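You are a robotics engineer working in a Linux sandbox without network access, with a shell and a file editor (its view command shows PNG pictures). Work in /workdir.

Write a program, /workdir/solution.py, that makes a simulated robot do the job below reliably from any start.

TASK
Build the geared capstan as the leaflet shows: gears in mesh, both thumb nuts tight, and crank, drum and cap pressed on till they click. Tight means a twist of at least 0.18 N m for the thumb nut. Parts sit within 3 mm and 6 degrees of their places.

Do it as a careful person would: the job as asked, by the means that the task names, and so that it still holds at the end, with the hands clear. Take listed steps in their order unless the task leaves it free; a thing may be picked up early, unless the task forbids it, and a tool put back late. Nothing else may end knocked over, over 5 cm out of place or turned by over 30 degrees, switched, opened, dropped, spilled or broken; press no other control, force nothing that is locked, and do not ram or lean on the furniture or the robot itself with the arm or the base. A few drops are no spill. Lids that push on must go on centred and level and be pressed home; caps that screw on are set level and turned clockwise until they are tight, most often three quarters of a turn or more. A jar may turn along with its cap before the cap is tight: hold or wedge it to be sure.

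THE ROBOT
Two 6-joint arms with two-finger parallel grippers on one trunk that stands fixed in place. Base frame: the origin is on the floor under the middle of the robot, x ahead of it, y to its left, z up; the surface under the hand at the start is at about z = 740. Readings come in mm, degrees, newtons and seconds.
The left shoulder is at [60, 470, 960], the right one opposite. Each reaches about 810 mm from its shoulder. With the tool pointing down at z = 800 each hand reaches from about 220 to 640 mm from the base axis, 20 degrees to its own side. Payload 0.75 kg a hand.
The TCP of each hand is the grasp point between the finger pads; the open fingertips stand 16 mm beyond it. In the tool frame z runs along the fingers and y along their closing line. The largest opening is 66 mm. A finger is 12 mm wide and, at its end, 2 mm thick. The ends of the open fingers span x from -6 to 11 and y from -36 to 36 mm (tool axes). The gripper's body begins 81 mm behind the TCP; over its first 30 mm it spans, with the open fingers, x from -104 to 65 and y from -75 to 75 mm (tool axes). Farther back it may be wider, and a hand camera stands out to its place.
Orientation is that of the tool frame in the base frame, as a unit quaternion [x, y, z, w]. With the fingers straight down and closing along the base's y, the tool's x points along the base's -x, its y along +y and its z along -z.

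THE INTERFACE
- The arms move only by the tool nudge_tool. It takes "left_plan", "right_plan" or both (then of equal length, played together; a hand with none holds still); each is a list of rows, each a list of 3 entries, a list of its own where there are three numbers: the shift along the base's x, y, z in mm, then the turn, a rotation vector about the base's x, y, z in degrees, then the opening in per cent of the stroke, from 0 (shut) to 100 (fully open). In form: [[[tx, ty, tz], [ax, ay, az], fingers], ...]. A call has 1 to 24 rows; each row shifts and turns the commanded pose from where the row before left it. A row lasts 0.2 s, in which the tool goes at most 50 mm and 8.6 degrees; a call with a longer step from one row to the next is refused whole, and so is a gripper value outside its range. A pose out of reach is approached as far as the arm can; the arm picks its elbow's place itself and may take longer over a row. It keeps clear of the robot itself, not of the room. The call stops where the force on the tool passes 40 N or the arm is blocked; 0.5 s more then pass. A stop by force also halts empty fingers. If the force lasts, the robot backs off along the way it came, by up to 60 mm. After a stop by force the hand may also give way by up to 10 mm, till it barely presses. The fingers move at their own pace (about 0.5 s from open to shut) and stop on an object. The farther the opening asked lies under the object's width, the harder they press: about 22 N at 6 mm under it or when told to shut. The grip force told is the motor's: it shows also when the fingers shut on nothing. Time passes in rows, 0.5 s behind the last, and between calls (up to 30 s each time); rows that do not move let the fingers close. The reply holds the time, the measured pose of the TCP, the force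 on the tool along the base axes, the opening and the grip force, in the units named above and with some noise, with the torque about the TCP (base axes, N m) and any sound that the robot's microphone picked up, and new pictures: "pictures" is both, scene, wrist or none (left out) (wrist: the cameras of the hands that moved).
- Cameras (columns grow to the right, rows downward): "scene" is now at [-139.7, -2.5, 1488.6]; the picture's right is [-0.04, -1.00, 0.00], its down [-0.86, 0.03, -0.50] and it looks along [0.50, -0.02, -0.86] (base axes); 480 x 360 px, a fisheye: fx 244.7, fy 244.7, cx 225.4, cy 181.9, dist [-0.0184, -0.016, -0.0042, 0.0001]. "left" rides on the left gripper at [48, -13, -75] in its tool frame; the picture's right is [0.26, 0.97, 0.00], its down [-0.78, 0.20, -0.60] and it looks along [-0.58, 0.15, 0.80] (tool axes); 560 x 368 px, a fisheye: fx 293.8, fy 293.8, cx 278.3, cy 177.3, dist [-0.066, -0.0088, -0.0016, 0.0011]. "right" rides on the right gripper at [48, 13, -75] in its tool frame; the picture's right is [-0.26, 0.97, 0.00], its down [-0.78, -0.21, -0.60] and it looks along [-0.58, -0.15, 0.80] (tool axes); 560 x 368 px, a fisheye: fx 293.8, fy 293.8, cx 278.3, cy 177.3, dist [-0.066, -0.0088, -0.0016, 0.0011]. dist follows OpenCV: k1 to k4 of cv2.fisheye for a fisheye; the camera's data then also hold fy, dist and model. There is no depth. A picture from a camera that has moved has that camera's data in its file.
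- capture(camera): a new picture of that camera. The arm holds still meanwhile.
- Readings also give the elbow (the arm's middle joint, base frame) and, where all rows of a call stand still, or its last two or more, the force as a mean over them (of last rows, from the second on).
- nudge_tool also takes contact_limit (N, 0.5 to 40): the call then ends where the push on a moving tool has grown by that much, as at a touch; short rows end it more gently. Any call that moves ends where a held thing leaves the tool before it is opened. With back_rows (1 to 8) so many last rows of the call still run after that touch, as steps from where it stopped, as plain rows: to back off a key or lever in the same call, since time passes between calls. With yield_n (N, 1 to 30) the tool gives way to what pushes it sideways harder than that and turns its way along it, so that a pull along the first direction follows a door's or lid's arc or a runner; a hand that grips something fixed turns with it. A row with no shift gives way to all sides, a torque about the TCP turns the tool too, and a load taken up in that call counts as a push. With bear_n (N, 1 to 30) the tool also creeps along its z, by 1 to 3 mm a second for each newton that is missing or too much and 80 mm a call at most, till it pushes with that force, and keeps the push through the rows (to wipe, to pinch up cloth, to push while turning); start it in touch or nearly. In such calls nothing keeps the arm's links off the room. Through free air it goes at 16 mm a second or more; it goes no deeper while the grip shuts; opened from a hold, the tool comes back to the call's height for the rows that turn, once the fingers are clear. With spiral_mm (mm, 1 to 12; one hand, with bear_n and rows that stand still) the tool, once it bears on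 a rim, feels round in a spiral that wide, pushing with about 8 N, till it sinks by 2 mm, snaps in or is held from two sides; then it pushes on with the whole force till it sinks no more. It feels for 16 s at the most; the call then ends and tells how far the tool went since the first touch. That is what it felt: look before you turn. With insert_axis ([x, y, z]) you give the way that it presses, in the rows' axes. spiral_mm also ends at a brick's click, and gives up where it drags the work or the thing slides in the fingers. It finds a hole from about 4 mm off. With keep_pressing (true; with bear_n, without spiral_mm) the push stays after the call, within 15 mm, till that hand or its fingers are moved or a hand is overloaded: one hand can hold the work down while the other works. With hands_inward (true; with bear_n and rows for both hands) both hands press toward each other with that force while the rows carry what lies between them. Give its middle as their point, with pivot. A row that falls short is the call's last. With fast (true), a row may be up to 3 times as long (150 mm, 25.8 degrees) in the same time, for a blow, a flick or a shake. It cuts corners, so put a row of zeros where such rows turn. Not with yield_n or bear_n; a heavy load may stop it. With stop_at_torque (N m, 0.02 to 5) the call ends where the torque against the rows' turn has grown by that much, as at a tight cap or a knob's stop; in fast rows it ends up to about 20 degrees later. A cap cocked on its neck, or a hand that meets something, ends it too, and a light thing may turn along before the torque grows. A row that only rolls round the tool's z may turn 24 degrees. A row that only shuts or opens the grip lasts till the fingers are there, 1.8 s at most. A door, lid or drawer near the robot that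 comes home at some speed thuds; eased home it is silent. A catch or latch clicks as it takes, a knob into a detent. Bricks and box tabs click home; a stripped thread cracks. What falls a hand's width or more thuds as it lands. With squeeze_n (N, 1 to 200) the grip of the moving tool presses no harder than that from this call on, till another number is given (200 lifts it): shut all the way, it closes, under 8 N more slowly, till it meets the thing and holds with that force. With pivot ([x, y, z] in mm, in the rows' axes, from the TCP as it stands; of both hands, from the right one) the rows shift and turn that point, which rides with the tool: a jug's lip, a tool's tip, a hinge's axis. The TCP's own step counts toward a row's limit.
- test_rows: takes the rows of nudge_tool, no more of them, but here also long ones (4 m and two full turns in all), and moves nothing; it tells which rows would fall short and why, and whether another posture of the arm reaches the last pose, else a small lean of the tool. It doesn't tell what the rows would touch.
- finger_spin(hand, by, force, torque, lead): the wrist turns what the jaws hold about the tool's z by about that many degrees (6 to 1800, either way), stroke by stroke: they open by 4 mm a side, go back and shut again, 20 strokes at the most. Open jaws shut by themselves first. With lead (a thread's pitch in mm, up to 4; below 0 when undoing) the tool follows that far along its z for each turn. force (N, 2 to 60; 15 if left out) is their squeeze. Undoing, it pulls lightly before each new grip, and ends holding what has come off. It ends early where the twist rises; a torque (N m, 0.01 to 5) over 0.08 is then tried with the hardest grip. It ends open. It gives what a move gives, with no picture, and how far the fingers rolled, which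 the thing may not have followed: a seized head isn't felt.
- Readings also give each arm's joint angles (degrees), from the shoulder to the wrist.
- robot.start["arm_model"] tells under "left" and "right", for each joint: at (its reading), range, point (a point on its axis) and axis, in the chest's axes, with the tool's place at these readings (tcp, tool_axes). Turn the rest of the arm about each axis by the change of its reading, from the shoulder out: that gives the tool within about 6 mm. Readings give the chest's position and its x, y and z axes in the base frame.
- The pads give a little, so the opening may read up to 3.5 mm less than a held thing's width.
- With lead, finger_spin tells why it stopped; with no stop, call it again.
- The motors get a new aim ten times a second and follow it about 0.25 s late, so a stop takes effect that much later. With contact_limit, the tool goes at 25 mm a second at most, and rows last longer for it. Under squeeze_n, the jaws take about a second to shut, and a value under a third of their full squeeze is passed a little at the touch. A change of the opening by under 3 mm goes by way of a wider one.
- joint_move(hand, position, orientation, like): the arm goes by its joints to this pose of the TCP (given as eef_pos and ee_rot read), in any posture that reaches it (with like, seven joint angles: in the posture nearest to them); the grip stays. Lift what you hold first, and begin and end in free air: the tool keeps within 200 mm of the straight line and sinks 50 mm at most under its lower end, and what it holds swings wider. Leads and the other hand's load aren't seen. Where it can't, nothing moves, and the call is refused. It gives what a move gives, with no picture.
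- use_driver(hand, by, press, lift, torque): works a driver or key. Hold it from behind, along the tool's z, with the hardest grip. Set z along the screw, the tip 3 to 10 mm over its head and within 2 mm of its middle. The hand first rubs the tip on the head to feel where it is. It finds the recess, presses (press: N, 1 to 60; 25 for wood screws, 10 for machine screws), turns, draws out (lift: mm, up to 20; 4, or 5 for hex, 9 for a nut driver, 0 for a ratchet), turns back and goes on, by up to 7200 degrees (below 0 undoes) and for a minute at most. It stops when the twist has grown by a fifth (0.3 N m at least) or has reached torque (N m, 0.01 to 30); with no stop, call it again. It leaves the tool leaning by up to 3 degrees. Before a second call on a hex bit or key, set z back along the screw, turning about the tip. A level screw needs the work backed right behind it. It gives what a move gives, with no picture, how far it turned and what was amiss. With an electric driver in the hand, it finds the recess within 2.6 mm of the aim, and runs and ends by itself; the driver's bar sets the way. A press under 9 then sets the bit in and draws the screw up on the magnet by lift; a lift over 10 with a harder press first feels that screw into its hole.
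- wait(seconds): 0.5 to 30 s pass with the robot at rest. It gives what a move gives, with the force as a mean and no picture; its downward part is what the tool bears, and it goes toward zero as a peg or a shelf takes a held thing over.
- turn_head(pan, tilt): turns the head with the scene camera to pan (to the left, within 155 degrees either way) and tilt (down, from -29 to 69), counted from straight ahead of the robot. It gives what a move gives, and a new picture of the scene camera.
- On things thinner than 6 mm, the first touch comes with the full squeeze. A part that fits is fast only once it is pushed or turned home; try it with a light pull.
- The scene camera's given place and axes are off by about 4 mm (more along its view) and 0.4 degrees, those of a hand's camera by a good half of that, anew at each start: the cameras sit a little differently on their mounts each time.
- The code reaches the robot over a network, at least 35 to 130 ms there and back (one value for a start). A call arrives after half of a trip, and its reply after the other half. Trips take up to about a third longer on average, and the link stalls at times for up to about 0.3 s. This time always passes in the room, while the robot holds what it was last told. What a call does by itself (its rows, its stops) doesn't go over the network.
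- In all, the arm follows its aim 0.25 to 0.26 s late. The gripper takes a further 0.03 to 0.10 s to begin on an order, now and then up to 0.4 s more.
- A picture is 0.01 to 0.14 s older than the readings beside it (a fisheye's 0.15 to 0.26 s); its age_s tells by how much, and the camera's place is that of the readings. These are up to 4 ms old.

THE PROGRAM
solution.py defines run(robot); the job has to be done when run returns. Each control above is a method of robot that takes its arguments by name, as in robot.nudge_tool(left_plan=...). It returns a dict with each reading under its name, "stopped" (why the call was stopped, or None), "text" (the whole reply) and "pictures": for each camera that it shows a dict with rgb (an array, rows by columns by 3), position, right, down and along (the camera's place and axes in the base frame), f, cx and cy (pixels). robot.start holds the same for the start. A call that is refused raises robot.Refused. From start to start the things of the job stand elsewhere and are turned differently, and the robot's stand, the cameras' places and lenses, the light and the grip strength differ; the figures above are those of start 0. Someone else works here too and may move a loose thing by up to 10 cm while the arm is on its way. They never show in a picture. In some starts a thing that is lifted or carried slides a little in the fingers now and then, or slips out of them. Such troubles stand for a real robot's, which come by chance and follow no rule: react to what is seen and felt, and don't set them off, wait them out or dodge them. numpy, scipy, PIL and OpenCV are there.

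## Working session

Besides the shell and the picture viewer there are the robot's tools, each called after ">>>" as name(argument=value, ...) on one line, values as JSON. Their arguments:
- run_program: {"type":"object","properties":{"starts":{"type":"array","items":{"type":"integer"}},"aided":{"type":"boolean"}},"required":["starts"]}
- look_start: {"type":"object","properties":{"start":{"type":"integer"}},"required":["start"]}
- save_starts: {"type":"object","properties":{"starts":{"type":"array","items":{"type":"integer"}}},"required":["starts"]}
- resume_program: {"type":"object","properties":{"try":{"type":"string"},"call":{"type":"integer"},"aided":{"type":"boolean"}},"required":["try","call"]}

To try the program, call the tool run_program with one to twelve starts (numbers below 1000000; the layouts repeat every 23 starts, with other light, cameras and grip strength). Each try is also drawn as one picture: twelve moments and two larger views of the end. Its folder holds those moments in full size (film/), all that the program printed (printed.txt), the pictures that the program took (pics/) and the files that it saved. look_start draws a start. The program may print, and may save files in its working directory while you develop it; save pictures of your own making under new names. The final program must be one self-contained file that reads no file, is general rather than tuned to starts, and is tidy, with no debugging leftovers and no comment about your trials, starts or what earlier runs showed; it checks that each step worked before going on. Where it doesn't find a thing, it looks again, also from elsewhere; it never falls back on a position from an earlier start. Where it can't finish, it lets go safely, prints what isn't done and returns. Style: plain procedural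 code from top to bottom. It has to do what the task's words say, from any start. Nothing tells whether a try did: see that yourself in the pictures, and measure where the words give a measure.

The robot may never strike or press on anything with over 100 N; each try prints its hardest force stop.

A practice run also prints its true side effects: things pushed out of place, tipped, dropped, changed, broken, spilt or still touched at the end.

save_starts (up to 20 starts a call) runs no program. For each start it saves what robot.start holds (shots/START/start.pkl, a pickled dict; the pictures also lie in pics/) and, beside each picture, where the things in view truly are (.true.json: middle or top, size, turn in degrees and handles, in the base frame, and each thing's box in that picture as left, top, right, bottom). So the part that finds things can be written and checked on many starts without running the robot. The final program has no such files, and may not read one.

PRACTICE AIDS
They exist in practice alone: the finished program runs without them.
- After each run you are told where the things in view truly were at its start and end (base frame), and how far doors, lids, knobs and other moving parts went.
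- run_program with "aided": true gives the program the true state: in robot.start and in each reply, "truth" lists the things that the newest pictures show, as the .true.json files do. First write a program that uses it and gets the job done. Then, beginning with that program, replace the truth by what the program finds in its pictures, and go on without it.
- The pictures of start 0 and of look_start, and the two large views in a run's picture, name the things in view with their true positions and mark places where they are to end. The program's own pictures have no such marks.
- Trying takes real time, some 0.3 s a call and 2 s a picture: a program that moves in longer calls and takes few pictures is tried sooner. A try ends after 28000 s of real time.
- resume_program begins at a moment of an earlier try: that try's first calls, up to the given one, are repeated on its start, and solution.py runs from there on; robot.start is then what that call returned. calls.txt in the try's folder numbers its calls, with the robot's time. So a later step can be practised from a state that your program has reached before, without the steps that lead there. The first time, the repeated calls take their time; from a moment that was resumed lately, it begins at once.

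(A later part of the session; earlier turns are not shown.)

```bash
cd /workdir && ls . dev src runs | head -150 && wc -l src/* && df -h . | tail -1
```

```text
.:
__pycache__
dev
pics
runs
shots
solution.py
src
start0

dev:
a.py
ba1.pkl
ba1.py
baseline_030.py
build.sh
cam.py
cap1.py
cap2.py
cap3.py
caph.py
caph2.py
caph3.py
capv.py
capw.py
capx.py
col0.py
cover.py
dv.py
ed.py
edge0.py
exp1.py
exp2.py
exp3.py
exp4.py
exp5.py
explib.py
final.py
final_039.py
fing.pkl
fing0.py
fing1.py
fing2.py
fing3.py
fric.py
fric2.py
fric3.py
fric4.py
fs.py
g941.py
hid1.py
id0.py
id1.py
id2.py
id3.py
kin.py
l1.txt
l2.txt
lay.py
ld.py
lean1.py
lean2.py
lean3.py
lf0.py
lf1.py
mont.py
moved.py
mt1.py
mt2.py
nips.py
notes.txt
nutc.py
nutc2.py
nutc3.py
nutf.py
nutp.py
nutr.py
nutv.py
p932.py
pa.pkl
pb.pkl
pj.py
pl.py
pl2.py
pl3.py
pl4.py
pl5.py
play.py
plot.py
prof0.py
prof1.py
prof2.py
pv.py
q.py
recal.py
res.sh
rp.py
sc0.py
seat1.py
show.py
sk.py
slab.py
slab2.py
slides.py
slips.py
sol.py
src_023
src_030
src_038
src_049
st0.py
t1.py
t2.py
t3.py
tb0.py
tight.py
tm.py
tools_layout.py
tr.py
v.png
v2.png
x_close.py
x_common.py
x_curve.py
x_curve2.py
x_flip.py
x_full.py
x_ins.py
x_j.py
x_survey.py
x_sv.py
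x_tq.py

runs:
002_start1
004_start0
005_start9
006_start10
006_start13
006_start8
007_start9
008_start6
009_start0
009_start6
010_start2
010_start9
011_start2
011_start9
012_start0
  109 src/10_head.py
  223 src/20_arm.py
  102 src/30_shapes.py
  232 src/40_sight.py
   55 src/42_colour.py
  111 src/45_travel.py
   88 src/47_scene.py
  122 src/50_calibrate.py
  214 src/60_measure.py
  179 src/65_survey.py
  268 src/70_handling.py
  108 src/75_plate.py
  220 src/80_build.py
  101 src/90_main.py
 2132 total
/dev/vda        252G   32G   50G  40% /
```

```bash
cd /workdir && cat src/10_head.py src/20_arm.py src/30_shapes.py
```

```text
"""Builds the geared capstan from its loose parts, in the order of the leaflet.

The left arm builds; the right arm brings over what the left cannot reach.  Things are found and
measured by fitting their outlines to the hand cameras' pictures, and the same fits calibrate
the arms, whose readings are some degrees off.  Lengths are in mm and angles in radians; a pose
is a 4 x 4 matrix in the base frame, and a thing's origin is the middle of its foot.
"""
import re
from itertools import product
from types import SimpleNamespace as Record

import cv2
import numpy as np
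from scipy.optimize import least_squares
from scipy.spatial.transform import Rotation

DEG = np.pi / 180
TABLE = 740.0
UP = np.array([0.0, 0.0, 1.0])
X_AXIS, Y_AXIS = np.eye(3)[:2]


class Trouble(Exception):
    """A step did not work out."""


def lost(part, reason):
    """Keeps only the place where a part was last known to be, and returns the trouble."""
    part.last_place, part.frame, part.seat = part.frame[:3, 3], None, None
    return Trouble(f"the {part.name} {reason}")


# ---------------------------------------------------------------- geometry

def turn(vector):
    """The rotation matrix of a rotation vector."""
    return cv2.Rodrigues(np.asarray(vector, float))[0]


def turn_vector(matrix):
    return Rotation.from_matrix(matrix).as_rotvec()


def pose(position=(0, 0, 0), rotation=np.eye(3)):
    result = np.eye(4)
    result[:3, :3], result[:3, 3] = rotation, position
    return result


def on_table(x, y, yaw=0.0):
    return pose((x, y, TABLE), turn(yaw * UP))


def inverse(frame):
    return pose(-frame[:3, :3].T @ frame[:3, 3], frame[:3, :3].T)


def carry(frame, points):
    """Points given in a frame, in the frame's parent."""
    return np.asarray(points, float) @ frame[:3, :3].T + frame[:3, 3]


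def nudged(frame, step):
    """The frame shifted by step[:3] and turned about its origin by step[3:]."""
    return pose(frame[:3, 3] + step[:3], turn(step[3:6]) @ frame[:3, :3])


def raised(frame, height):
    return pose(frame[:3, 3] + height * UP, frame[:3, :3])


def step_between(start, end):
    return np.r_[end[:3, 3] - start[:3, 3], turn_vector(end[:3, :3] @ start[:3, :3].T)]


def yaw_of(frame):
    return np.arctan2(frame[1, 0], frame[0, 0])


def upright_on_table(frame):
    return on_table(*frame[:2, 3], yaw_of(frame))


def tilt_of(frame):
    return np.arccos(np.clip(frame[2, 2], -1, 1))


def wrapped(angle, period=2 * np.pi):
    return (angle + period / 2) % period - period / 2


def length(vectors):
    return np.linalg.norm(vectors, axis=-1)


def unit(vectors):
    return vectors / (length(vectors)[..., None] + 1e-12)


def outward(angles):
    """Level unit vectors at these angles."""
    angles = np.asarray(angles, float)
    return np.stack([np.cos(angles), np.sin(angles), np.zeros_like(angles)], -1)


def tool_axes(yaw, lean=0.0):
    """Fingers down, the camera behind them looking along yaw, the tips leaning ahead."""
    return turn(yaw * UP) @ turn((np.pi - lean) * Y_AXIS)


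# ---------------------------------------------------------------- the arms

UPPER_ARM, FOREARM, HAND = 305.85, 300.0, 199.8
FULL_OPENING = 66.0
# The wrist's pitch is kept well off zero, where its other two joints would flip over.
JOINT_LOW = np.array([-172, -85, -5, -60, 14, -170]) * DEG
JOINT_HIGH = np.array([172, 80.2, 160, 60, 122, 170]) * DEG
STIFFNESS = np.array([43, 265, 227, 10, 37, 10]) * 1000.0  # N mm for each radian of lag
# An arm's errors: six joint offsets, the sag of shoulder, elbow and wrist, a shift of its base.
ERROR_MEAN = np.r_[np.zeros(6), 0.7 * DEG, 0, 0, 0, 0, 0]
ERROR_SPREAD = np.r_[np.array([2, 2, 2, 3.5, 3, 3, 0.4, 0.5, 0.3]) * DEG, 5, 5, 6]


def new_arm(name, start):
    side = 1 if name == "left" else -1
    model = start["arm_model"][name]
    camera_axes = np.array([[0.2561 * side, -0.776, -0.5764],
                            [0.9666, 0.2056 * side, 0.1526 * side],
                            [0.0, -0.5962, 0.8028]])
    arm = Record(name=name, side=side, error=ERROR_MEAN.copy(), held=None, grip=None,
                 shoulder=np.round(np.add(model["point"][1], start["chest position"]), -1),
                 mount=pose((47.8, -12.8 * side, -74.8),
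                            Rotation.from_matrix(camera_axes).as_matrix()),
                 mounts=[], opening=FULL_OPENING)
    arm.mount_as_built = arm.mount
    read_arm(arm, start)
    arm.lag = 0.3 * droop(arm.joints)
    return arm


def read_arm(arm, reply):
    reading = pose(reply[arm.name + "_eef_pos"],
                   Rotation.from_quat(reply[arm.name + "_ee_rot"]).as_matrix())
    arm.joints = joints_for(arm, reading)
    arm.width = reply[arm.name + "_width"]
    if arm.held:
        arm.held.frame = true_tool(arm) @ arm.grip


def chain(arm, joints):
    """The tool's pose, and a point and the axis of each joint."""
    rotation, axes, frames = np.eye(3), [], []
    for angle, axis in zip(joints, (UP, Y_AXIS, Y_AXIS, UP, Y_AXIS, UP)):
        axes.append(rotation @ axis)
        rotation = rotation @ turn(angle * axis)
        frames.append(rotation)
    elbow = arm.shoulder + UPPER_ARM * frames[1][:, 2]
    wrist = elbow + FOREARM * frames[2][:, 2]
    points = np.array([arm.shoulder, arm.shoulder, elbow, wrist, wrist, wrist])
    return pose(wrist + HAND * rotation[:, 2], rotation), points, np.array(axes)


def joints_for(arm, tool):
    """Joint angles, elbow up, for a tool pose; the arm is stretched if that is too far."""
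    wrist = tool[:3, 3] - HAND * tool[:3, 2] - arm.shoulder
    cosine = (wrist @ wrist - UPPER_ARM ** 2 - FOREARM ** 2) / (2 * UPPER_ARM * FOREARM)
    bend = np.arccos(np.clip(cosine, -1, 1))
    waist = np.arctan2(wrist[1], wrist[0])
    lift = (np.arctan2(length(wrist[:2]), wrist[2])
            - np.arctan2(FOREARM * np.sin(bend), UPPER_ARM + FOREARM * cosine))
    rest = (turn(waist * UP) @ turn((lift + bend) * Y_AXIS)).T @ tool[:3, :3]
    twist = wrapped(np.arctan2(rest[1, 2], rest[0, 2]), np.pi)
    rest = turn(-twist * UP) @ rest
    return np.array([waist, lift, bend, twist, np.arctan2(rest[0, 2], rest[2, 2]),
                     np.arctan2(rest[1, 0], rest[1, 1])])


def offset_terms(joints):
    """How each joint's true angle depends on the first nine errors."""
    upper = np.sin(joints[1])
    fore = np.sin(joints[1] + joints[2])
    hand = np.sin(joints[1] + joints[2] + joints[4])
    terms = np.eye(6, 9)
    terms[1, 6], terms[2, 7], terms[4, 8] = 0.7 * upper + 0.4 * fore, fore, hand
    return terms


def true_tool(arm, joints=None):
    """Where the tool truly is at these joint readings."""
    joints = arm.joints if joints is None else joints
    tool = chain(arm, joints + offset_terms(joints) @ arm.error[:9])[0]
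    tool[:3, 3] += arm.error[9:]
    return tool


def readings_for(arm, tool):
    """The joint readings at which the tool truly has this pose."""
    joints = joints_for(arm, pose(tool[:3, 3] - arm.error[9:], tool[:3, :3]))
    return joints - offset_terms(joints - arm.error[:6]) @ arm.error[:9]


def reaches(arm, tool, least_bend=18 * DEG):
    joints = readings_for(arm, tool)
    return (np.all(joints > JOINT_LOW) and np.all(joints < JOINT_HIGH)
            and min(joints[2], joints[2] + arm.error[2]) > least_bend)


def joint_effects(points, axes, about):
    """Shift of a point on the tool, and the tool's turn, for each joint's turn."""
    return np.vstack([np.cross(axes, about - points).T, axes.T])


def droop(joints):
    """How far gravity pulls each joint from its command."""
    upper, fore, hand = np.sin(np.cumsum(joints[[1, 2, 4]]))
    return np.array([0, 1.05 * upper + 0.6 * fore, 0.6 * fore, 0, 0.3 * hand, 0]) * DEG


def friction_band(joints):
    """How far each joint's command must lead before the joint follows."""
    return np.array([0.3, 0.32, 0.28, 0.16, 0.2, 0.36]) * DEG + np.abs(droop(joints)) / 3


# ---------------------------------------------------------------- motion

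def call(job, control, **arguments):
    """Uses one of the robot's controls and takes in its readings."""
    try:
        reply = getattr(job.robot, control)(**arguments)
    except job.robot.Refused as refusal:
        raise Trouble(f"the robot refused {control}: {refusal}") from refusal
    if "clock" in reply:
        for arm in job.arms:
            read_arm(arm, reply)
    job.sounds += re.findall("snap|pop", reply.get("heard", ""))
    job.log(control, arguments, reply)
    return reply


def row(arm, step=np.zeros(6)):
    return [step[:3].tolist(), (step[3:] / DEG).tolist(), 100 * arm.opening / FULL_OPENING]


def play(job, arm, rows, **options):
    """Plays the rows, in as many calls as they need, up to a stop."""
    for first in range(0, len(rows), 24):
        reply = call(job, "nudge_tool", **{arm.name + "_plan": rows[first:first + 24]}, **options)
        if reply["stopped"]:
            break
    return reply


def steer(job, arm, path, touching=False, push=np.zeros(6), **options):
    """Moves through a list of joint readings, leading each joint by its friction and the push.

    The lag is how far the command is ahead of the joints.  In free air, most of what they miss
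    is put down to the model and made up for from then on; in touch, it is what presses.
    """
    last, lag, rows = arm.joints, arm.lag, []
    command = chain(arm, last + lag - droop(last))[0]
    for joints in path:
        band = friction_band(joints)
        lag = np.clip(lag + (joints - last) * band / (0.03 * DEG), -band, band)
        lag = np.where(push > 0, band + push, lag)
        aim = chain(arm, joints + lag - droop(joints))[0]
        step = step_between(command, aim)
        share = max(length(step[:3]) / 45, length(step[3:]) / (8.4 * DEG))
        count = int(share / (3 if options.get("fast") else 1)) + 1
        rows += [row(arm, step / count)] * count
        command, last = aim, joints
    reply = play(job, arm, rows, **options)
    arm.lag = lag + (last - arm.joints) * (1 if touching else 0.3)
    if reply["stopped"]:
        arm.lag = np.zeros(6)
    if arm.held and arm.width < GRIPS[arm.held.name][0] - 8:
        part, arm.held = arm.held, None
        raise lost(part, "has slipped out of the fingers")
    if reply["stopped"] and not touching:
        raise Trouble(f"the {arm.name} arm was stopped: {reply['stopped']}")
    return reply


def line(arm, start, end, stride):
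    """Joint readings along a straight line between two true poses."""
    step = step_between(start, end)
    count = int(max(length(step[:3]) / stride, length(step[3:]) / (7.5 * DEG))) + 1
    return [readings_for(arm, nudged(start, step * (index + 1) / count)) for index in range(count)]


def move(job, arm, goal, stride=25, **options):
    return steer(job, arm, line(arm, true_tool(arm), goal, stride), **options)


def settle(job, arm, goal, point=(0, 0, 0), within=(1, 1, 0.9)):
    """Works a point of the tool to its place in the goal, to about (aside, up, degrees)."""
    for slack in (1, 1, 1, 1.2, 1.5, 1.8, 2, 2):
        tool = true_tool(arm)
        miss = np.r_[carry(goal, point) - carry(tool, point), step_between(tool, goal)[3:]]
        if np.all([length(miss[:2]), abs(miss[2]), length(miss[3:]) / DEG]
                  < np.multiply(slack, within)):
            return
        _, points, axes = chain(arm, arm.joints + arm.error[:6])
        effects = joint_effects(points, axes, carry(tool, point))
        weights = np.r_[np.array([1, 1, 0.5]) / 0.3, np.full(3, 2 / (within[2] * DEG))]
        step = np.linalg.solve(effects, miss)
        free = np.abs(step) > np.r_[0.02, 0.02, 0.04, np.full(3, 0.4 * within[2])] * DEG
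        step = np.zeros(6)
        step[free] = np.linalg.lstsq(effects[:, free] * weights[:, None], miss * weights)[0]
        steer(job, arm, [arm.joints + step])


def bear(job, arm, goal, force, aside=(0, 0), rock=0.0, twist=0.0):
    """Presses down at a pose by shoulder and elbow alone, which keeps the hand upright.

    The wrist shifts the fingertips aside, and rocks and twists them so that nothing sticks.
    """
    tool, points, axes = chain(arm, arm.joints + arm.error[:6])
    effects = joint_effects(points, axes, carry(tool, [0, 0, 25]))
    joints = readings_for(arm, goal)
    joints[3:5] += np.linalg.solve(effects[:2, 3:5], aside)
    phases = np.linspace(0, 2 * np.pi, 11 if rock or twist else 3)[1:]
    path = np.tile(joints, (len(phases), 1))
    path[:, 4] += rock / length(effects[:2, 4]) * np.sin(2 * phases)
    path[:, 5] += twist * np.sin(phases)
    push = -force * effects[2] / STIFFNESS * [0, 1, 1, 0, 0, 0]
    return steer(job, arm, path, touching=True, push=push)


def set_opening(job, arm, opening, **options):
    arm.opening = float(np.clip(opening, 0, FULL_OPENING))
    return play(job, arm, [row(arm)] * 2, **options)



# ---------------------------------------------------------------- shapes

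def solid(rings, rim=False, boxy=False):
    """A solid from its level outlines, foot first; with rim, its top stands out from its side.

    Its columns (middle, half sides, rounding, top) stand for it when clearance is reckoned.
    """
    fine, columns = [rings[0]], []
    for low, high in zip(rings, rings[1:]):
        count = int(np.ceil((high[0, 2] - low[0, 2]) / 1.5))
        fine += list(np.linspace(low, high, max(count, 1) + 1)[1:])
        both = np.vstack([low, high])[:, :2]
        half = np.ptp(both, axis=0) / 2
        if count:
            columns.append([*(both.min(axis=0) + half), *(half * boxy), half.max() * (not boxy),
                            high[0, 2]])
    rings = np.array(fine)
    ahead = np.roll(rings, -1, axis=1)
    return Record(rings=rings, ahead=ahead, middles=(rings[:-1] + ahead[1:]) / 2, rim=rim,
                  normals=np.cross(ahead[1:] - rings[:-1], rings[1:] - ahead[:-1]), columns=columns)


def turned(*profile, at=(0, 0), rim=False):
    """A round solid from (radius, height) or, for a gear's rim, (radius, height, teeth)."""
    toothed = any(len(level) > 2 for level in profile)
    sides = 192 if toothed else 48 if profile[0][0] > 5 else 24
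    angles = np.arange(sides) * 2 * np.pi / sides
    rings = []
    for radius, height, *teeth in profile:
        cut = np.zeros(sides)
        if teeth:
            pitch = 2 * np.pi / teeth[0]
            cut = np.interp(np.abs(wrapped(angles, pitch)) / pitch, *TOOTH)
        rings.append(outward(angles) * (radius - cut)[:, None] + [*at, height])
    return solid(rings, rim)


def hole(radius, height, y=0):
    return turned((radius, height), at=(0, y), rim=True)


def block(*profile, slant=0, rim=False):
    """A solid from rectangles (half x, half y, height), which may move along x with height."""
    corners = np.array([[1, -1, 0], [1, 1, 0], [-1, 1, 0], [-1, -1, 0], [1, -1, 0]])
    square = np.vstack([np.linspace(start, end, count, endpoint=False)
                        for start, end, count in zip(corners, corners[1:], (80, 24, 80, 24))])
    return solid([square * [half_x, half_y, 0] + [slant * height, 0, height]
                  for half_x, half_y, height in profile], rim, True)


def silhouette(shape, eye):
    """Middles and vectors of the edges that part a shape's front from its back."""
    middles, vectors = [], []
    for piece in shape:
        facing = (np.sum((eye - piece.middles) * piece.normals, axis=-1) > 0).astype(int)
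        top = np.full(piece.rings.shape[1], int(eye[2] > piece.rings[-1, 0, 2]))
        level = np.diff(np.vstack([0 * top, facing, top]), axis=0)
        if piece.rim:
            level[-1] = top
        upright = np.roll(facing, 1, axis=1) - facing
        for sense, start, end in ((level, piece.rings, piece.ahead),
                                  (upright, piece.rings[:-1], piece.rings[1:])):
            edge = sense != 0
            middles.append((start[edge] + end[edge]) / 2)
            vectors.append((end[edge] - start[edge]) * sense[edge][:, None])
    return np.vstack(middles), np.vstack(vectors)


TOOTH = (0.1, 0.3), (0, 4.1)
PLATE_TOP = 12.0
PINS = {100: 69.5, 54: 47.3, 18: 52.3, -18: 52.3, -54: 47.3, -100: 69.5}
WHEEL = (25.6, 0, 24), (25.6, 8.5, 24)
DOUBLE_GEAR = [turned(*WHEEL, (13.6, 8.5, 12), (13.6, 20.5, 12)), hole(2.95, 20.5)]
PIN_ROW = [turned((2.85, PLATE_TOP), (2.85, top - 1), (2.2, top), at=(0, y))
           for y, top in PINS.items()]
SHAPES = {
    "bedplate": [block((42, 120, 3.4), (42, 120, 10.2), (40.2, 118.2, PLATE_TOP))] + PIN_ROW,
    "pins": PIN_ROW,
    "leaflet": [block(*((97 - 0.362 * z, 210, z) for z in np.linspace(0, 265, 14)), slant=0.14)],
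    "short spacer": [turned((7.4, 0), (7.4, 11), rim=True), hole(2.95, 11)],
    "long spacer": [turned((7.4, 0), (7.4, 22), rim=True), hole(2.95, 22)],
    "pinion": [turned((13.6, 0, 12), (13.6, 8.7, 12), (7.8, 8.7), (7.8, 43.5), (3.8, 43.5),
                      (3.8, 51.8), (2.8, 52.8))],
    "blue gear": DOUBLE_GEAR,
    "yellow gear": DOUBLE_GEAR,
    "output gear": [turned(*WHEEL, (7.8, 8.5), (7.8, 21.3), (3.8, 21.3), (3.8, 29.8), (2.8, 30.8))],
    "pillar": [turned((7.8, 0), (7.8, 33.7)), hole(2.95, 33.7)],
    "bridge bar": [block((15, 116, 0), (15, 116, 8.8), rim=True)] + [
        hole(8.6 if abs(y) == 54 else 3.55, 8.8, y) for y in PINS],
    "thumb nut": [turned((9.3, 0), (12.9, 3.6), (12.9, 13.8)), hole(2.95, 13.8)],
    "upturned nut": [turned((12.9, 0), (12.9, 10)), turned((6.5, 10), (6.5, 13.8), rim=True),
                     hole(3.9, 13.8)],
    "nut on edge": [block(*((5, 12.9 * np.sin(angle), 12.9 * (1 - np.cos(angle)))
                            for angle in np.linspace(0.1, np.pi - 0.1, 15)))],
    "crank": [turned((19.8, 0), (19.8, 11.4)),
              turned((4, 11.4), (5.7, 26.4), (3.7, 29), at=(12.8, 0))],
    "drum": [turned((18.9, 0), (18.9, 9), (11.3, 14), (11.3, 25), (16.85, 29.7), (16.85, 38),
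                    (2.95, 38), (2.95, 45), (2.2, 46))],
    "cap": [turned((11, 0), (11, 10), (10.2, 11.6), (7.8, 13.9), (4.4, 15.3), (1, 15.8))],
}
```

```bash
cd /workdir && cat src/40_sight.py src/42_colour.py src/45_travel.py
```

```text
# ---------------------------------------------------------------- pictures

# A finger in the tool frame, y counted from its pad: convex pieces, and edges that stand out.
FINGER = [np.array(corners) for corners in (
    [[7, 0, 16], [-1.7, 0, 16], [8.2, 2.3, 16], [-1.7, 2.3, 16], [20.3, 28.3, -44.3],
     [8, 2, -39.3], [-26, 6.9, -51.3], [-26, 28, -51.3], [17, 5, -49.3]],
    [[x, y, z] for y in (8.4, 23) for x, z in ((24.8, -61.7), (29.6, -59.7), (31.6, -54.9),
                                                (29.6, -50.1), (24.8, -48.1), (8, -44.3))],
    [[-26, 6.9, -51.3], [-26, 28, -51.3], [26.2, 8.4, -59.3], [26.2, 23, -59.3],
     [26.2, 8.4, -84], [26.2, 23, -84], [-26, 26.7, -74.3], [-26, 23, -74.3]])]
FINGER_EDGES = [((6.37, 0.27, 16.15), (-1.73, 0.18, 16.0), 0.2, 0.8),
                ((-1.73, 0.18, 16.0), (-26.04, 6.93, -51.3), 0.05, 0.8),
                ((20.26, 28.27, -44.3), (8.2, 2.29, 15.7), 0.5, 0.9)]


def new_view(picture, frame):
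    """A picture from a camera with this pose; blind marks the pixels that show nothing."""
    image = cv2.GaussianBlur(picture["rgb"].astype(np.float32), (0, 0), 0.7)
    middle = np.array([picture["cx"], picture["cy"]])
    rows, columns = np.indices(image.shape[:2])
    blind = np.hypot(columns - middle[0], rows - middle[1]) > 0.95 * picture["f"]
    blind[:3] = blind[-3:] = blind[:, :3] = blind[:, -3:] = True
    return Record(image=image, frame=frame, focal=picture["f"], middle=middle, blind=blind,
                  bending=np.r_[picture["dist"][::-1], 1])


def hand_view(arm, picture):
    view = new_view(picture, true_tool(arm) @ arm.mount)
    view.arm, view.joints, view.rim = arm, arm.joints, view.blind
    view.gap = max(arm.width, 0)
    mask_fingers(view)
    return view


def mask_fingers(view):
    mask = np.zeros(view.rim.shape, np.uint8)
    for piece, side in product(FINGER, (-1, 1)):
        points = carry(inverse(view.arm.mount), (piece + [0, view.gap / 2, 0]) * [1, side, 1])
        points[:, 2] = np.maximum(points[:, 2], 0.5)
        flat = (points[:, :2] / points[:, 2:]).astype(np.float32)
        hull = points[cv2.convexHull(flat, returnPoints=False)[:, 0]]
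        border = np.linspace(hull, np.roll(hull, -1, axis=0), 8, endpoint=False, axis=1)
        fill(mask, through_lens(view, border.reshape(-1, 3)), 1)
    view.blind = view.rim | (cv2.dilate(mask, np.ones((7, 7), np.uint8)) > 0)


def through_lens(view, points):
    off_axis = np.hypot(points[..., 0], points[..., 1]) + 1e-9
    angle = np.arctan2(off_axis, points[..., 2])
    bent = np.polyval(view.bending, np.minimum(angle, 1.3) ** 2) * angle
    return points[..., :2] * (view.focal * bent / off_axis)[..., None] + view.middle


def project(view, points):
    return through_lens(view, (points - view.frame[:3, 3]) @ view.frame[:3, :3])


def at_height(view, pixels, height):
    """Where the rays of these pixels meet a level plane; far off if they do not."""
    flat = (np.asarray(pixels, float) - view.middle) / view.focal
    angle = bent = length(flat)
    for _ in range(6):
        angle = bent / np.polyval(view.bending, np.minimum(angle, 1.3) ** 2)
    rays = np.concatenate([unit(flat) * np.sin(angle)[..., None], np.cos(angle)[..., None]], -1)
    rays = rays @ view.frame[:3, :3].T
    eye = view.frame[:3, 3]
    return eye + rays * ((height - eye[2]) / np.minimum(rays[..., 2:], -1e-3))


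def fill(canvas, pixels, value):
    cv2.fillPoly(canvas, [np.round(pixels * 8).astype(np.int32)], value, cv2.LINE_8, 3)


def pick(layer, pixels):
    """A layer's values at the nearest pixels."""
    columns, rows = np.moveaxis(np.round(pixels).astype(int), -1, 0)
    return layer[np.clip(rows, 0, layer.shape[0] - 1), np.clip(columns, 0, layer.shape[1] - 1)]


def height_map(view, things):
    """For each pixel, the height at which its ray first meets one of the things."""
    rings = []
    for thing in things:
        for piece in SHAPES[thing.name]:
            points = carry(thing.frame, piece.rings)
            rings += zip(points[..., 2].mean(axis=1), project(view, points))
    heights = np.full(view.blind.shape, -np.inf, np.float32)
    for height, pixels in sorted(rings, key=lambda ring: ring[0]):
        if height < view.frame[2, 3]:
            fill(heights, pixels, height)
    return heights


def edge_pixels(view, points, vectors):
    """Pixels, outward normals and lengths of edges in the picture."""
    pixels = project(view, points)
    along = (project(view, points + 0.1 * vectors) - pixels) * 10
    return pixels, unit(along[:, ::-1] * [-1, 1]), length(along)


def seen_from(view, frame):
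    return Record(**{**vars(view), "frame": frame})


def outline(view, thing, cover=None):
    """The thing's edges that show, in its own frame; cover is the height map of the others."""
    local = seen_from(view, inverse(thing.frame) @ view.frame)
    points, vectors = silhouette(SHAPES[thing.name], local.frame[:3, 3])
    pixels, normals, lengths = edge_pixels(local, points, vectors)
    own = height_map(local, [Record(name=thing.name, frame=pose())])
    free = (lengths > 0.05) & (pick(own, pixels + 2 * normals) < points[:, 2] + 0.5)
    if cover is not None:
        free &= (np.maximum(pick(cover, pixels + 2 * normals), pick(cover, pixels - 2 * normals))
                 < carry(thing.frame, points)[:, 2] + 1.5)
    return points[free], vectors[free]


def finger_outline(gap):
    points, vectors = [], []
    for (start, end, first, last), side in product(FINGER_EDGES, (-1, 1)):
        start, end = (np.array([start, end]) + [0, gap / 2, 0]) * [1, side, 1]
        count = int(length(end - start) * (last - first) / 1.5)
        points.append(start + np.linspace(first, last, count)[:, None] * (end - start))
        vectors.append(np.tile(1.5 * side * unit(end - start), (count, 1)))
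    return np.vstack(points), np.vstack(vectors)


# ---------------------------------------------------------------- fitting outlines

def find_edges(view, pixels, normals, window, contrast=None):
    """How far along each normal the clearest edge lies, and how clear it is from 0 to 1."""
    steps = np.arange(-window - 1.5, window + 1.6, 0.5)
    colours = 0
    for aside in (-0.7, 0.7):
        start = pixels + aside * normals[:, ::-1] * [-1, 1]
        where = (start[:, None] + normals[:, None] * steps[:, None]).astype(np.float32)
        colours = colours + cv2.remap(view.image, where, None, cv2.INTER_LINEAR,
                                      borderMode=cv2.BORDER_REPLICATE) / 2
    slopes = (colours[:, 4:] - colours[:, :-4]) / 2
    slopes = length(slopes) if contrast is None else slopes @ contrast
    before, here, after = slopes[:, :-2], slopes[:, 1:-1], slopes[:, 2:]
    offsets = steps[3:-3] + 0.25 * (before - after) / np.minimum(before - 2 * here + after, -1e-6)
    clearness = np.clip(1 - 4 / np.maximum(here, 1e-6), 0, 1) * (here >= np.maximum(before, after))
    merit = clearness * here / (1 + (steps[3:-3] / window) ** 2)
    best = np.arange(len(pixels)), merit.argmax(axis=1)
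    return np.where(clearness[best] > 0, offsets[best], 0), clearness[best]


def pixel_effects(view, points, normals, origin):
    """How each edge moves along its normal as the thing shifts, and turns about the origin."""
    pixels = project(view, points)
    shifts = np.stack([np.sum((project(view, points + 0.01 * axis) - pixels) * normals, 1) * 100
                       for axis in np.eye(3)], 1)
    return np.hstack([shifts, np.cross(points - origin, shifts)])


def fit_edges(view, frame, edges_at, expected, covariance, windows, blind, contrast=None):
    """Draws a frame's edges onto those of the picture, with a prior about the expected frame.

    A seventh unknown is how much the picture swells the outline.  The result tells the frame,
    the share of the edges in sight that was found (also in the worse of the frame's two level
    directions), their length, and the picture's evidence.
    """
    prior = np.diag(np.r_[np.zeros(6), 1 / 0.25 ** 2])
    prior[:6, :6] = np.linalg.inv(covariance)
    swell = 0.0
    for window in windows:
        points, vectors = edges_at(frame)
        pixels, normals, lengths = edge_pixels(seen_from(view, inverse(frame) @ view.frame),
                                               points, vectors)
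        free = ~(pick(blind, pixels + 2 * normals) | pick(blind, pixels - 2 * normals))
        if free.sum() < 6:
            return Record(frame=frame, found=0.0, least_found=0.0, extent=0.0)
        points, pixels, normals, lengths = points[free], pixels[free], normals[free], lengths[free]
        offsets, clearness = find_edges(view, pixels, normals, window, contrast)
        seen = pixels + offsets[:, None] * normals
        worth = clearness * ~pick(blind, seen) * np.minimum(lengths, 6) / 6 / 0.35 ** 2
        for tolerance in np.maximum(np.array([0.5, 0.3, 0.2, 0.2]) * window, 0.5):
            spots = carry(frame, points)
            misses = np.sum((seen - project(view, spots)) * normals, 1) - swell
            effects = np.c_[pixel_effects(view, spots, normals, frame[:3, 3]), np.ones(len(seen))]
            weighted = effects.T * worth / (1 + (misses / tolerance) ** 2) ** 2
            evidence, pull = weighted @ effects, weighted @ misses
            step = np.linalg.solve(evidence + prior,
                                   pull - prior @ np.r_[step_between(expected, frame), swell])
            frame, swell = nudged(frame, step), swell + step[6]
    hits = (np.abs(misses) < 0.9) & (clearness > 0.2)
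    facing = lengths[:, None] * unit(effects[:, :3] @ frame[:3, :2]) ** 2
    return Record(frame=frame, found=np.average(hits, weights=lengths), extent=lengths.sum(),
                  least_found=np.min(hits @ facing / (facing.sum(axis=0) + 5)),
                  evidence=evidence[:6, :6])


def edge_layers(view, blur):
    """For eight directions, how much each pixel looks like an edge with that normal."""
    image = cv2.GaussianBlur(view.image, (0, 0), blur)
    right, down = (cv2.Sobel(image, cv2.CV_32F, *order, scale=(1 + blur) / 12)
                   for order in ((1, 0), (0, 1)))
    whole = np.sum(right ** 2 + down ** 2, -1)
    layers = []
    for across, up, _ in outward(np.arange(8) * np.pi / 8):
        part = np.sum((float(across) * right + float(up) * down) ** 2, -1)
        layers.append((part / (whole + 1e-3)) ** 3 * part / (part + 60))
    layers = np.stack(layers, -1)
    layers[view.blind] = 0.25
    return layers


def level_shifts(reach, stride):
    ticks = np.arange(-(reach // stride), reach // stride + 1) * stride
    return np.array([(x, y, 0) for x in ticks for y in ticks if np.hypot(x, y) <= reach])


def search(view, thing, layers, reach, stride, turns=(0,), cover=None):
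    """The score and pose of the thing, shifted and turned so that it meets the most edges."""
    shifts, best = level_shifts(reach, stride), (-1, thing.frame)
    for angle in turns:
        frame = nudged(thing.frame, np.r_[0, 0, 0, angle * UP])
        points, vectors = outline(view, Record(name=thing.name, frame=frame), cover)
        if len(points) < 6:
            continue
        points = carry(frame, points)
        _, normals, lengths = edge_pixels(view, points, vectors @ frame[:3, :3].T)
        chosen = np.searchsorted(np.cumsum(lengths), np.linspace(0, lengths.sum(), 82)[1:-1])
        heading = np.round(np.arctan2(*normals[chosen].T[::-1]) * 8 / np.pi).astype(int) % 8
        values = pick(layers, project(view, points[chosen] + shifts[:, None]))
        scores = values[:, np.arange(len(chosen)), heading].mean(axis=1)
        if scores.max() > best[0]:
            best = scores.max(), nudged(frame, np.r_[shifts[scores.argmax()], 0, 0, 0])
    return best


# ---------------------------------------------------------------- colours

HIDDEN, WOOD, DARK, PALE, BLUE, GREEN, YELLOW, ORANGE, RED = range(9)
# Hues against the wood: the colour, its range of angles and its least strength.
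HUES = [(BLUE, 100, 170, 0.5), (GREEN, 170, 230, 0.3), (YELLOW, 230, 293, 0.25),
        (ORANGE, 293, 335, 0.35), (RED, 335, 390, 0.35)]


def tints(image):
    """Brightness, redness and blueness, as logarithms."""
    red, green, blue = np.moveaxis(np.log(image + 6), -1, 0)
    return np.stack([(red + green + blue) / 3, red - green, blue - green], -1)


def against_wood(view, table):
    """Each pixel's tints less those of the wood around it."""
    tint = tints(view.image)
    off = tint - np.median(tint[table], axis=0)
    wood = table & (length(off[..., 1:]) < 0.1) & (off[..., 0] > -0.9)
    for blur in (0.035 * view.focal, 0.018 * view.focal):
        small = cv2.resize(np.dstack([tint, np.ones(wood.shape)]) * wood[..., None], None,
                           fx=0.25, fy=0.25, interpolation=cv2.INTER_AREA)
        near, far = (cv2.GaussianBlur(small, (0, 0), width) for width in (blur, 6 * blur))
        sums = cv2.resize(near + far / 100, wood.shape[::-1])
        off = tint - sums[..., :3] / (sums[..., 3:] + 1e-9)
        wood = table & (length(off[..., 1:]) < 0.08) & (np.abs(off[..., 0]) < 0.3)
    return off


def colours_of(view, table):
    """Sorts the pixels that show the table, or a thing before it, by colour."""
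    if table.sum() < 500:
        return np.full(table.shape, HIDDEN)
    light, red, blue = np.moveaxis(against_wood(view, table), -1, 0)
    colours = np.where((blue - red > 0.14) | (light > 0.28), PALE, WOOD)
    colours[light < -0.7] = DARK
    hue, strength = (np.arctan2(blue, red) / DEG - 30) % 360 + 30, np.hypot(red, blue)
    for colour, low, high, least in HUES:
        colours[(hue > low) & (hue <= high) & (strength > least)] = colour
    return np.where(table, colours, HIDDEN)


def grown(mask, steps):
    """A mask made wider by so many pixels, or narrower if that is below zero."""
    disc = cv2.getStructuringElement(cv2.MORPH_ELLIPSE, (2 * abs(steps) + 1,) * 2)
    return (cv2.dilate if steps > 0 else cv2.erode)(mask.astype(np.uint8), disc) > 0


def patches(mask, least):
    """The rows and columns of each connected patch of at least so many pixels."""
    count, numbers, stats, _ = cv2.connectedComponentsWithStats(mask.astype(np.uint8))
    return [np.nonzero(numbers == number) for number in range(1, count)
            if stats[number, cv2.CC_STAT_AREA] >= least]


# ---------------------------------------------------------------- keeping clear

# The hand behind its fingers, as boxes in the left tool's frame: rail, cameras and wrist.
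HAND_BOXES = [((-30, -76, -112), (30, 76, -80)), ((-105, -27, -145), (-30, 27, -92)),
              ((30, -28, -102), (66, 2, -73)), ((-34, -34, -230), (34, 34, -112))]
BODY_POINTS = np.array([point for low, high in HAND_BOXES for point in product(*(
    np.linspace(a, b, int((b - a) / step) + 2) for a, b, step in zip(low, high, (16, 16, 40))))])
FINGER_POINTS = np.vstack([np.linspace(FINGER[0][a], FINGER[0][b], 12) for a, b in
                           ((0, 8), (1, 6), (2, 4), (3, 7), (2, 7), (4, 7))] + FINGER[1:])
STAND = (25, 0, 1, 0, 150, 570, 5, 833)  # the slab that carries the arms, as a column


def hand_points(arm, opening, holding=True):
    """Points all over the hand and what it holds, in the tool frame."""
    finger = FINGER_POINTS + [0, opening / 2, 0]
    points = [finger, finger * [1, -1, 1], BODY_POINTS * [1, arm.side, 1]]
    if arm.held and holding:
        points.append(carry(arm.grip, skin(arm.held)))
    return np.vstack(points)


def skin(thing):
    """Points around a thing, in its own frame."""
    rings = SHAPES[thing.name][0].rings
    return rings[::6, ::max(rings.shape[1] // 50, 2)].reshape(-1, 3)


def columns_of(thing):
    """A thing's columns: middle, heading, half sides, rounding and top."""
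    columns = []
    for piece in SHAPES[thing.name]:
        for x, y, *size, top in piece.columns:
            middle = carry(thing.frame, [x, y, top])
            columns.append((*middle[:2], *unit(thing.frame[:2, 0]), *size, middle[2]))
    return columns


def obstacles(job, *except_for):
    """The columns of all that stands about."""
    tops = cv2.dilate(job.clutter, np.ones((2, 2)), anchor=(0, 0))[::2, ::2]
    columns = [STAND] + [(x + CELL / 2, y + CELL / 2, 1, 0, CELL, CELL, 1, TABLE + top)
                         for (x, y, _), top in zip(GRID[::2, ::2][tops > 0], tops[tops > 0])]
    carried = [arm.held for arm in job.arms]
    for thing in job.things:
        if thing.frame is not None and all(thing is not other for other in (*except_for, *carried)):
            columns += columns_of(thing)
    columns = np.array(columns)
    for thing in except_for:
        columns = columns[length(columns[:, :2] - thing.frame[:2, 3]) > 1]
    return columns


def clearance(points, columns, most=30):
    """The least distance from the points to the columns."""
    low, high = points.min(axis=0), points.max(axis=0)
    gaps = length(np.maximum(np.maximum(low[:2] - columns[:, :2], columns[:, :2] - high[:2]), 0))
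    near = np.maximum(gaps - length(columns[:, 4:6]) - columns[:, 6], low[2] - columns[:, 7]) < most
    x, y, cosine, sine, half_x, half_y, rounding, top = columns[near].T[..., None]
    x, y = points[:, 0] - x, points[:, 1] - y
    aside = np.hypot(np.maximum(np.abs(cosine * x + sine * y) - half_x, 0),
                     np.maximum(np.abs(cosine * y - sine * x) - half_y, 0)) - rounding
    return np.maximum(aside, points[:, 2] - top).min(initial=most)


def drawn_in(arm, tool, height, distance):
    """The pose at another height, this much nearer to the shoulder, or more to be in reach."""
    inward = unit(np.r_[arm.shoulder[:2] - tool[:2, 3], 0])
    for shift in np.arange(distance, distance + 200, 8):
        result = pose(np.r_[tool[:2, 3], height] + shift * inward, tool[:3, :3])
        if reaches(arm, result):
            break
    return result


def travel(job, arm, goal):
    """Takes the tool up, across and down to a true pose, on the lowest way that is clear."""
    start, columns = true_tool(arm), obstacles(job)
    points = hand_points(arm, max(arm.width, arm.opening))
    ends = [clearance(carry(tool, points), columns) for tool in (start, goal)]
    ways = [(-np.inf, None)]
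    for distance, rise in product((0, 70, 140), (110, 150, 200, 260, 320)):
        height = max(TABLE + rise, min(start[2, 3], goal[2, 3]))
        up, over = (drawn_in(arm, end, max(height, end[2, 3]), distance) for end in (start, goal))
        if not (reaches(arm, up) and reaches(arm, over)):
            continue
        first, last = readings_for(arm, up), readings_for(arm, over)
        count = int(np.max(np.abs(last - first) / [4, 4, 6, 6, 6, 7.5]) / DEG) + 1
        legs = (line(arm, start, up, 25), list(np.linspace(first, last, count + 1)[1:]),
                line(arm, over, goal, 25))
        needs = min(ends[0] - 3, 15), min(min(ends) + 10, 22), min(ends[1] - 3, 15)
        spare = min(clearance(carry(true_tool(arm, joints), points), columns) - need
                    for leg, need in zip(legs, needs) for joints in leg)
        ways.append((spare, sum(legs, [])))
        if spare >= 0:
            break
    spare, path = max(ways, key=lambda way: way[0])
    if spare < -8:
        raise Trouble(f"the {arm.name} arm finds no clear way")
    steer(job, arm, path)


def rest_pose(arm):
    """A pose on the hand's own side, out of the other's way and of the head camera's view."""
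    return pose(arm.shoulder + [210, -30 * arm.side, 70], tool_axes(0))


def park(job, arm):
    if length(step_between(true_tool(arm), rest_pose(arm))[:3]) > 40:
        travel(job, arm, rest_pose(arm))
```

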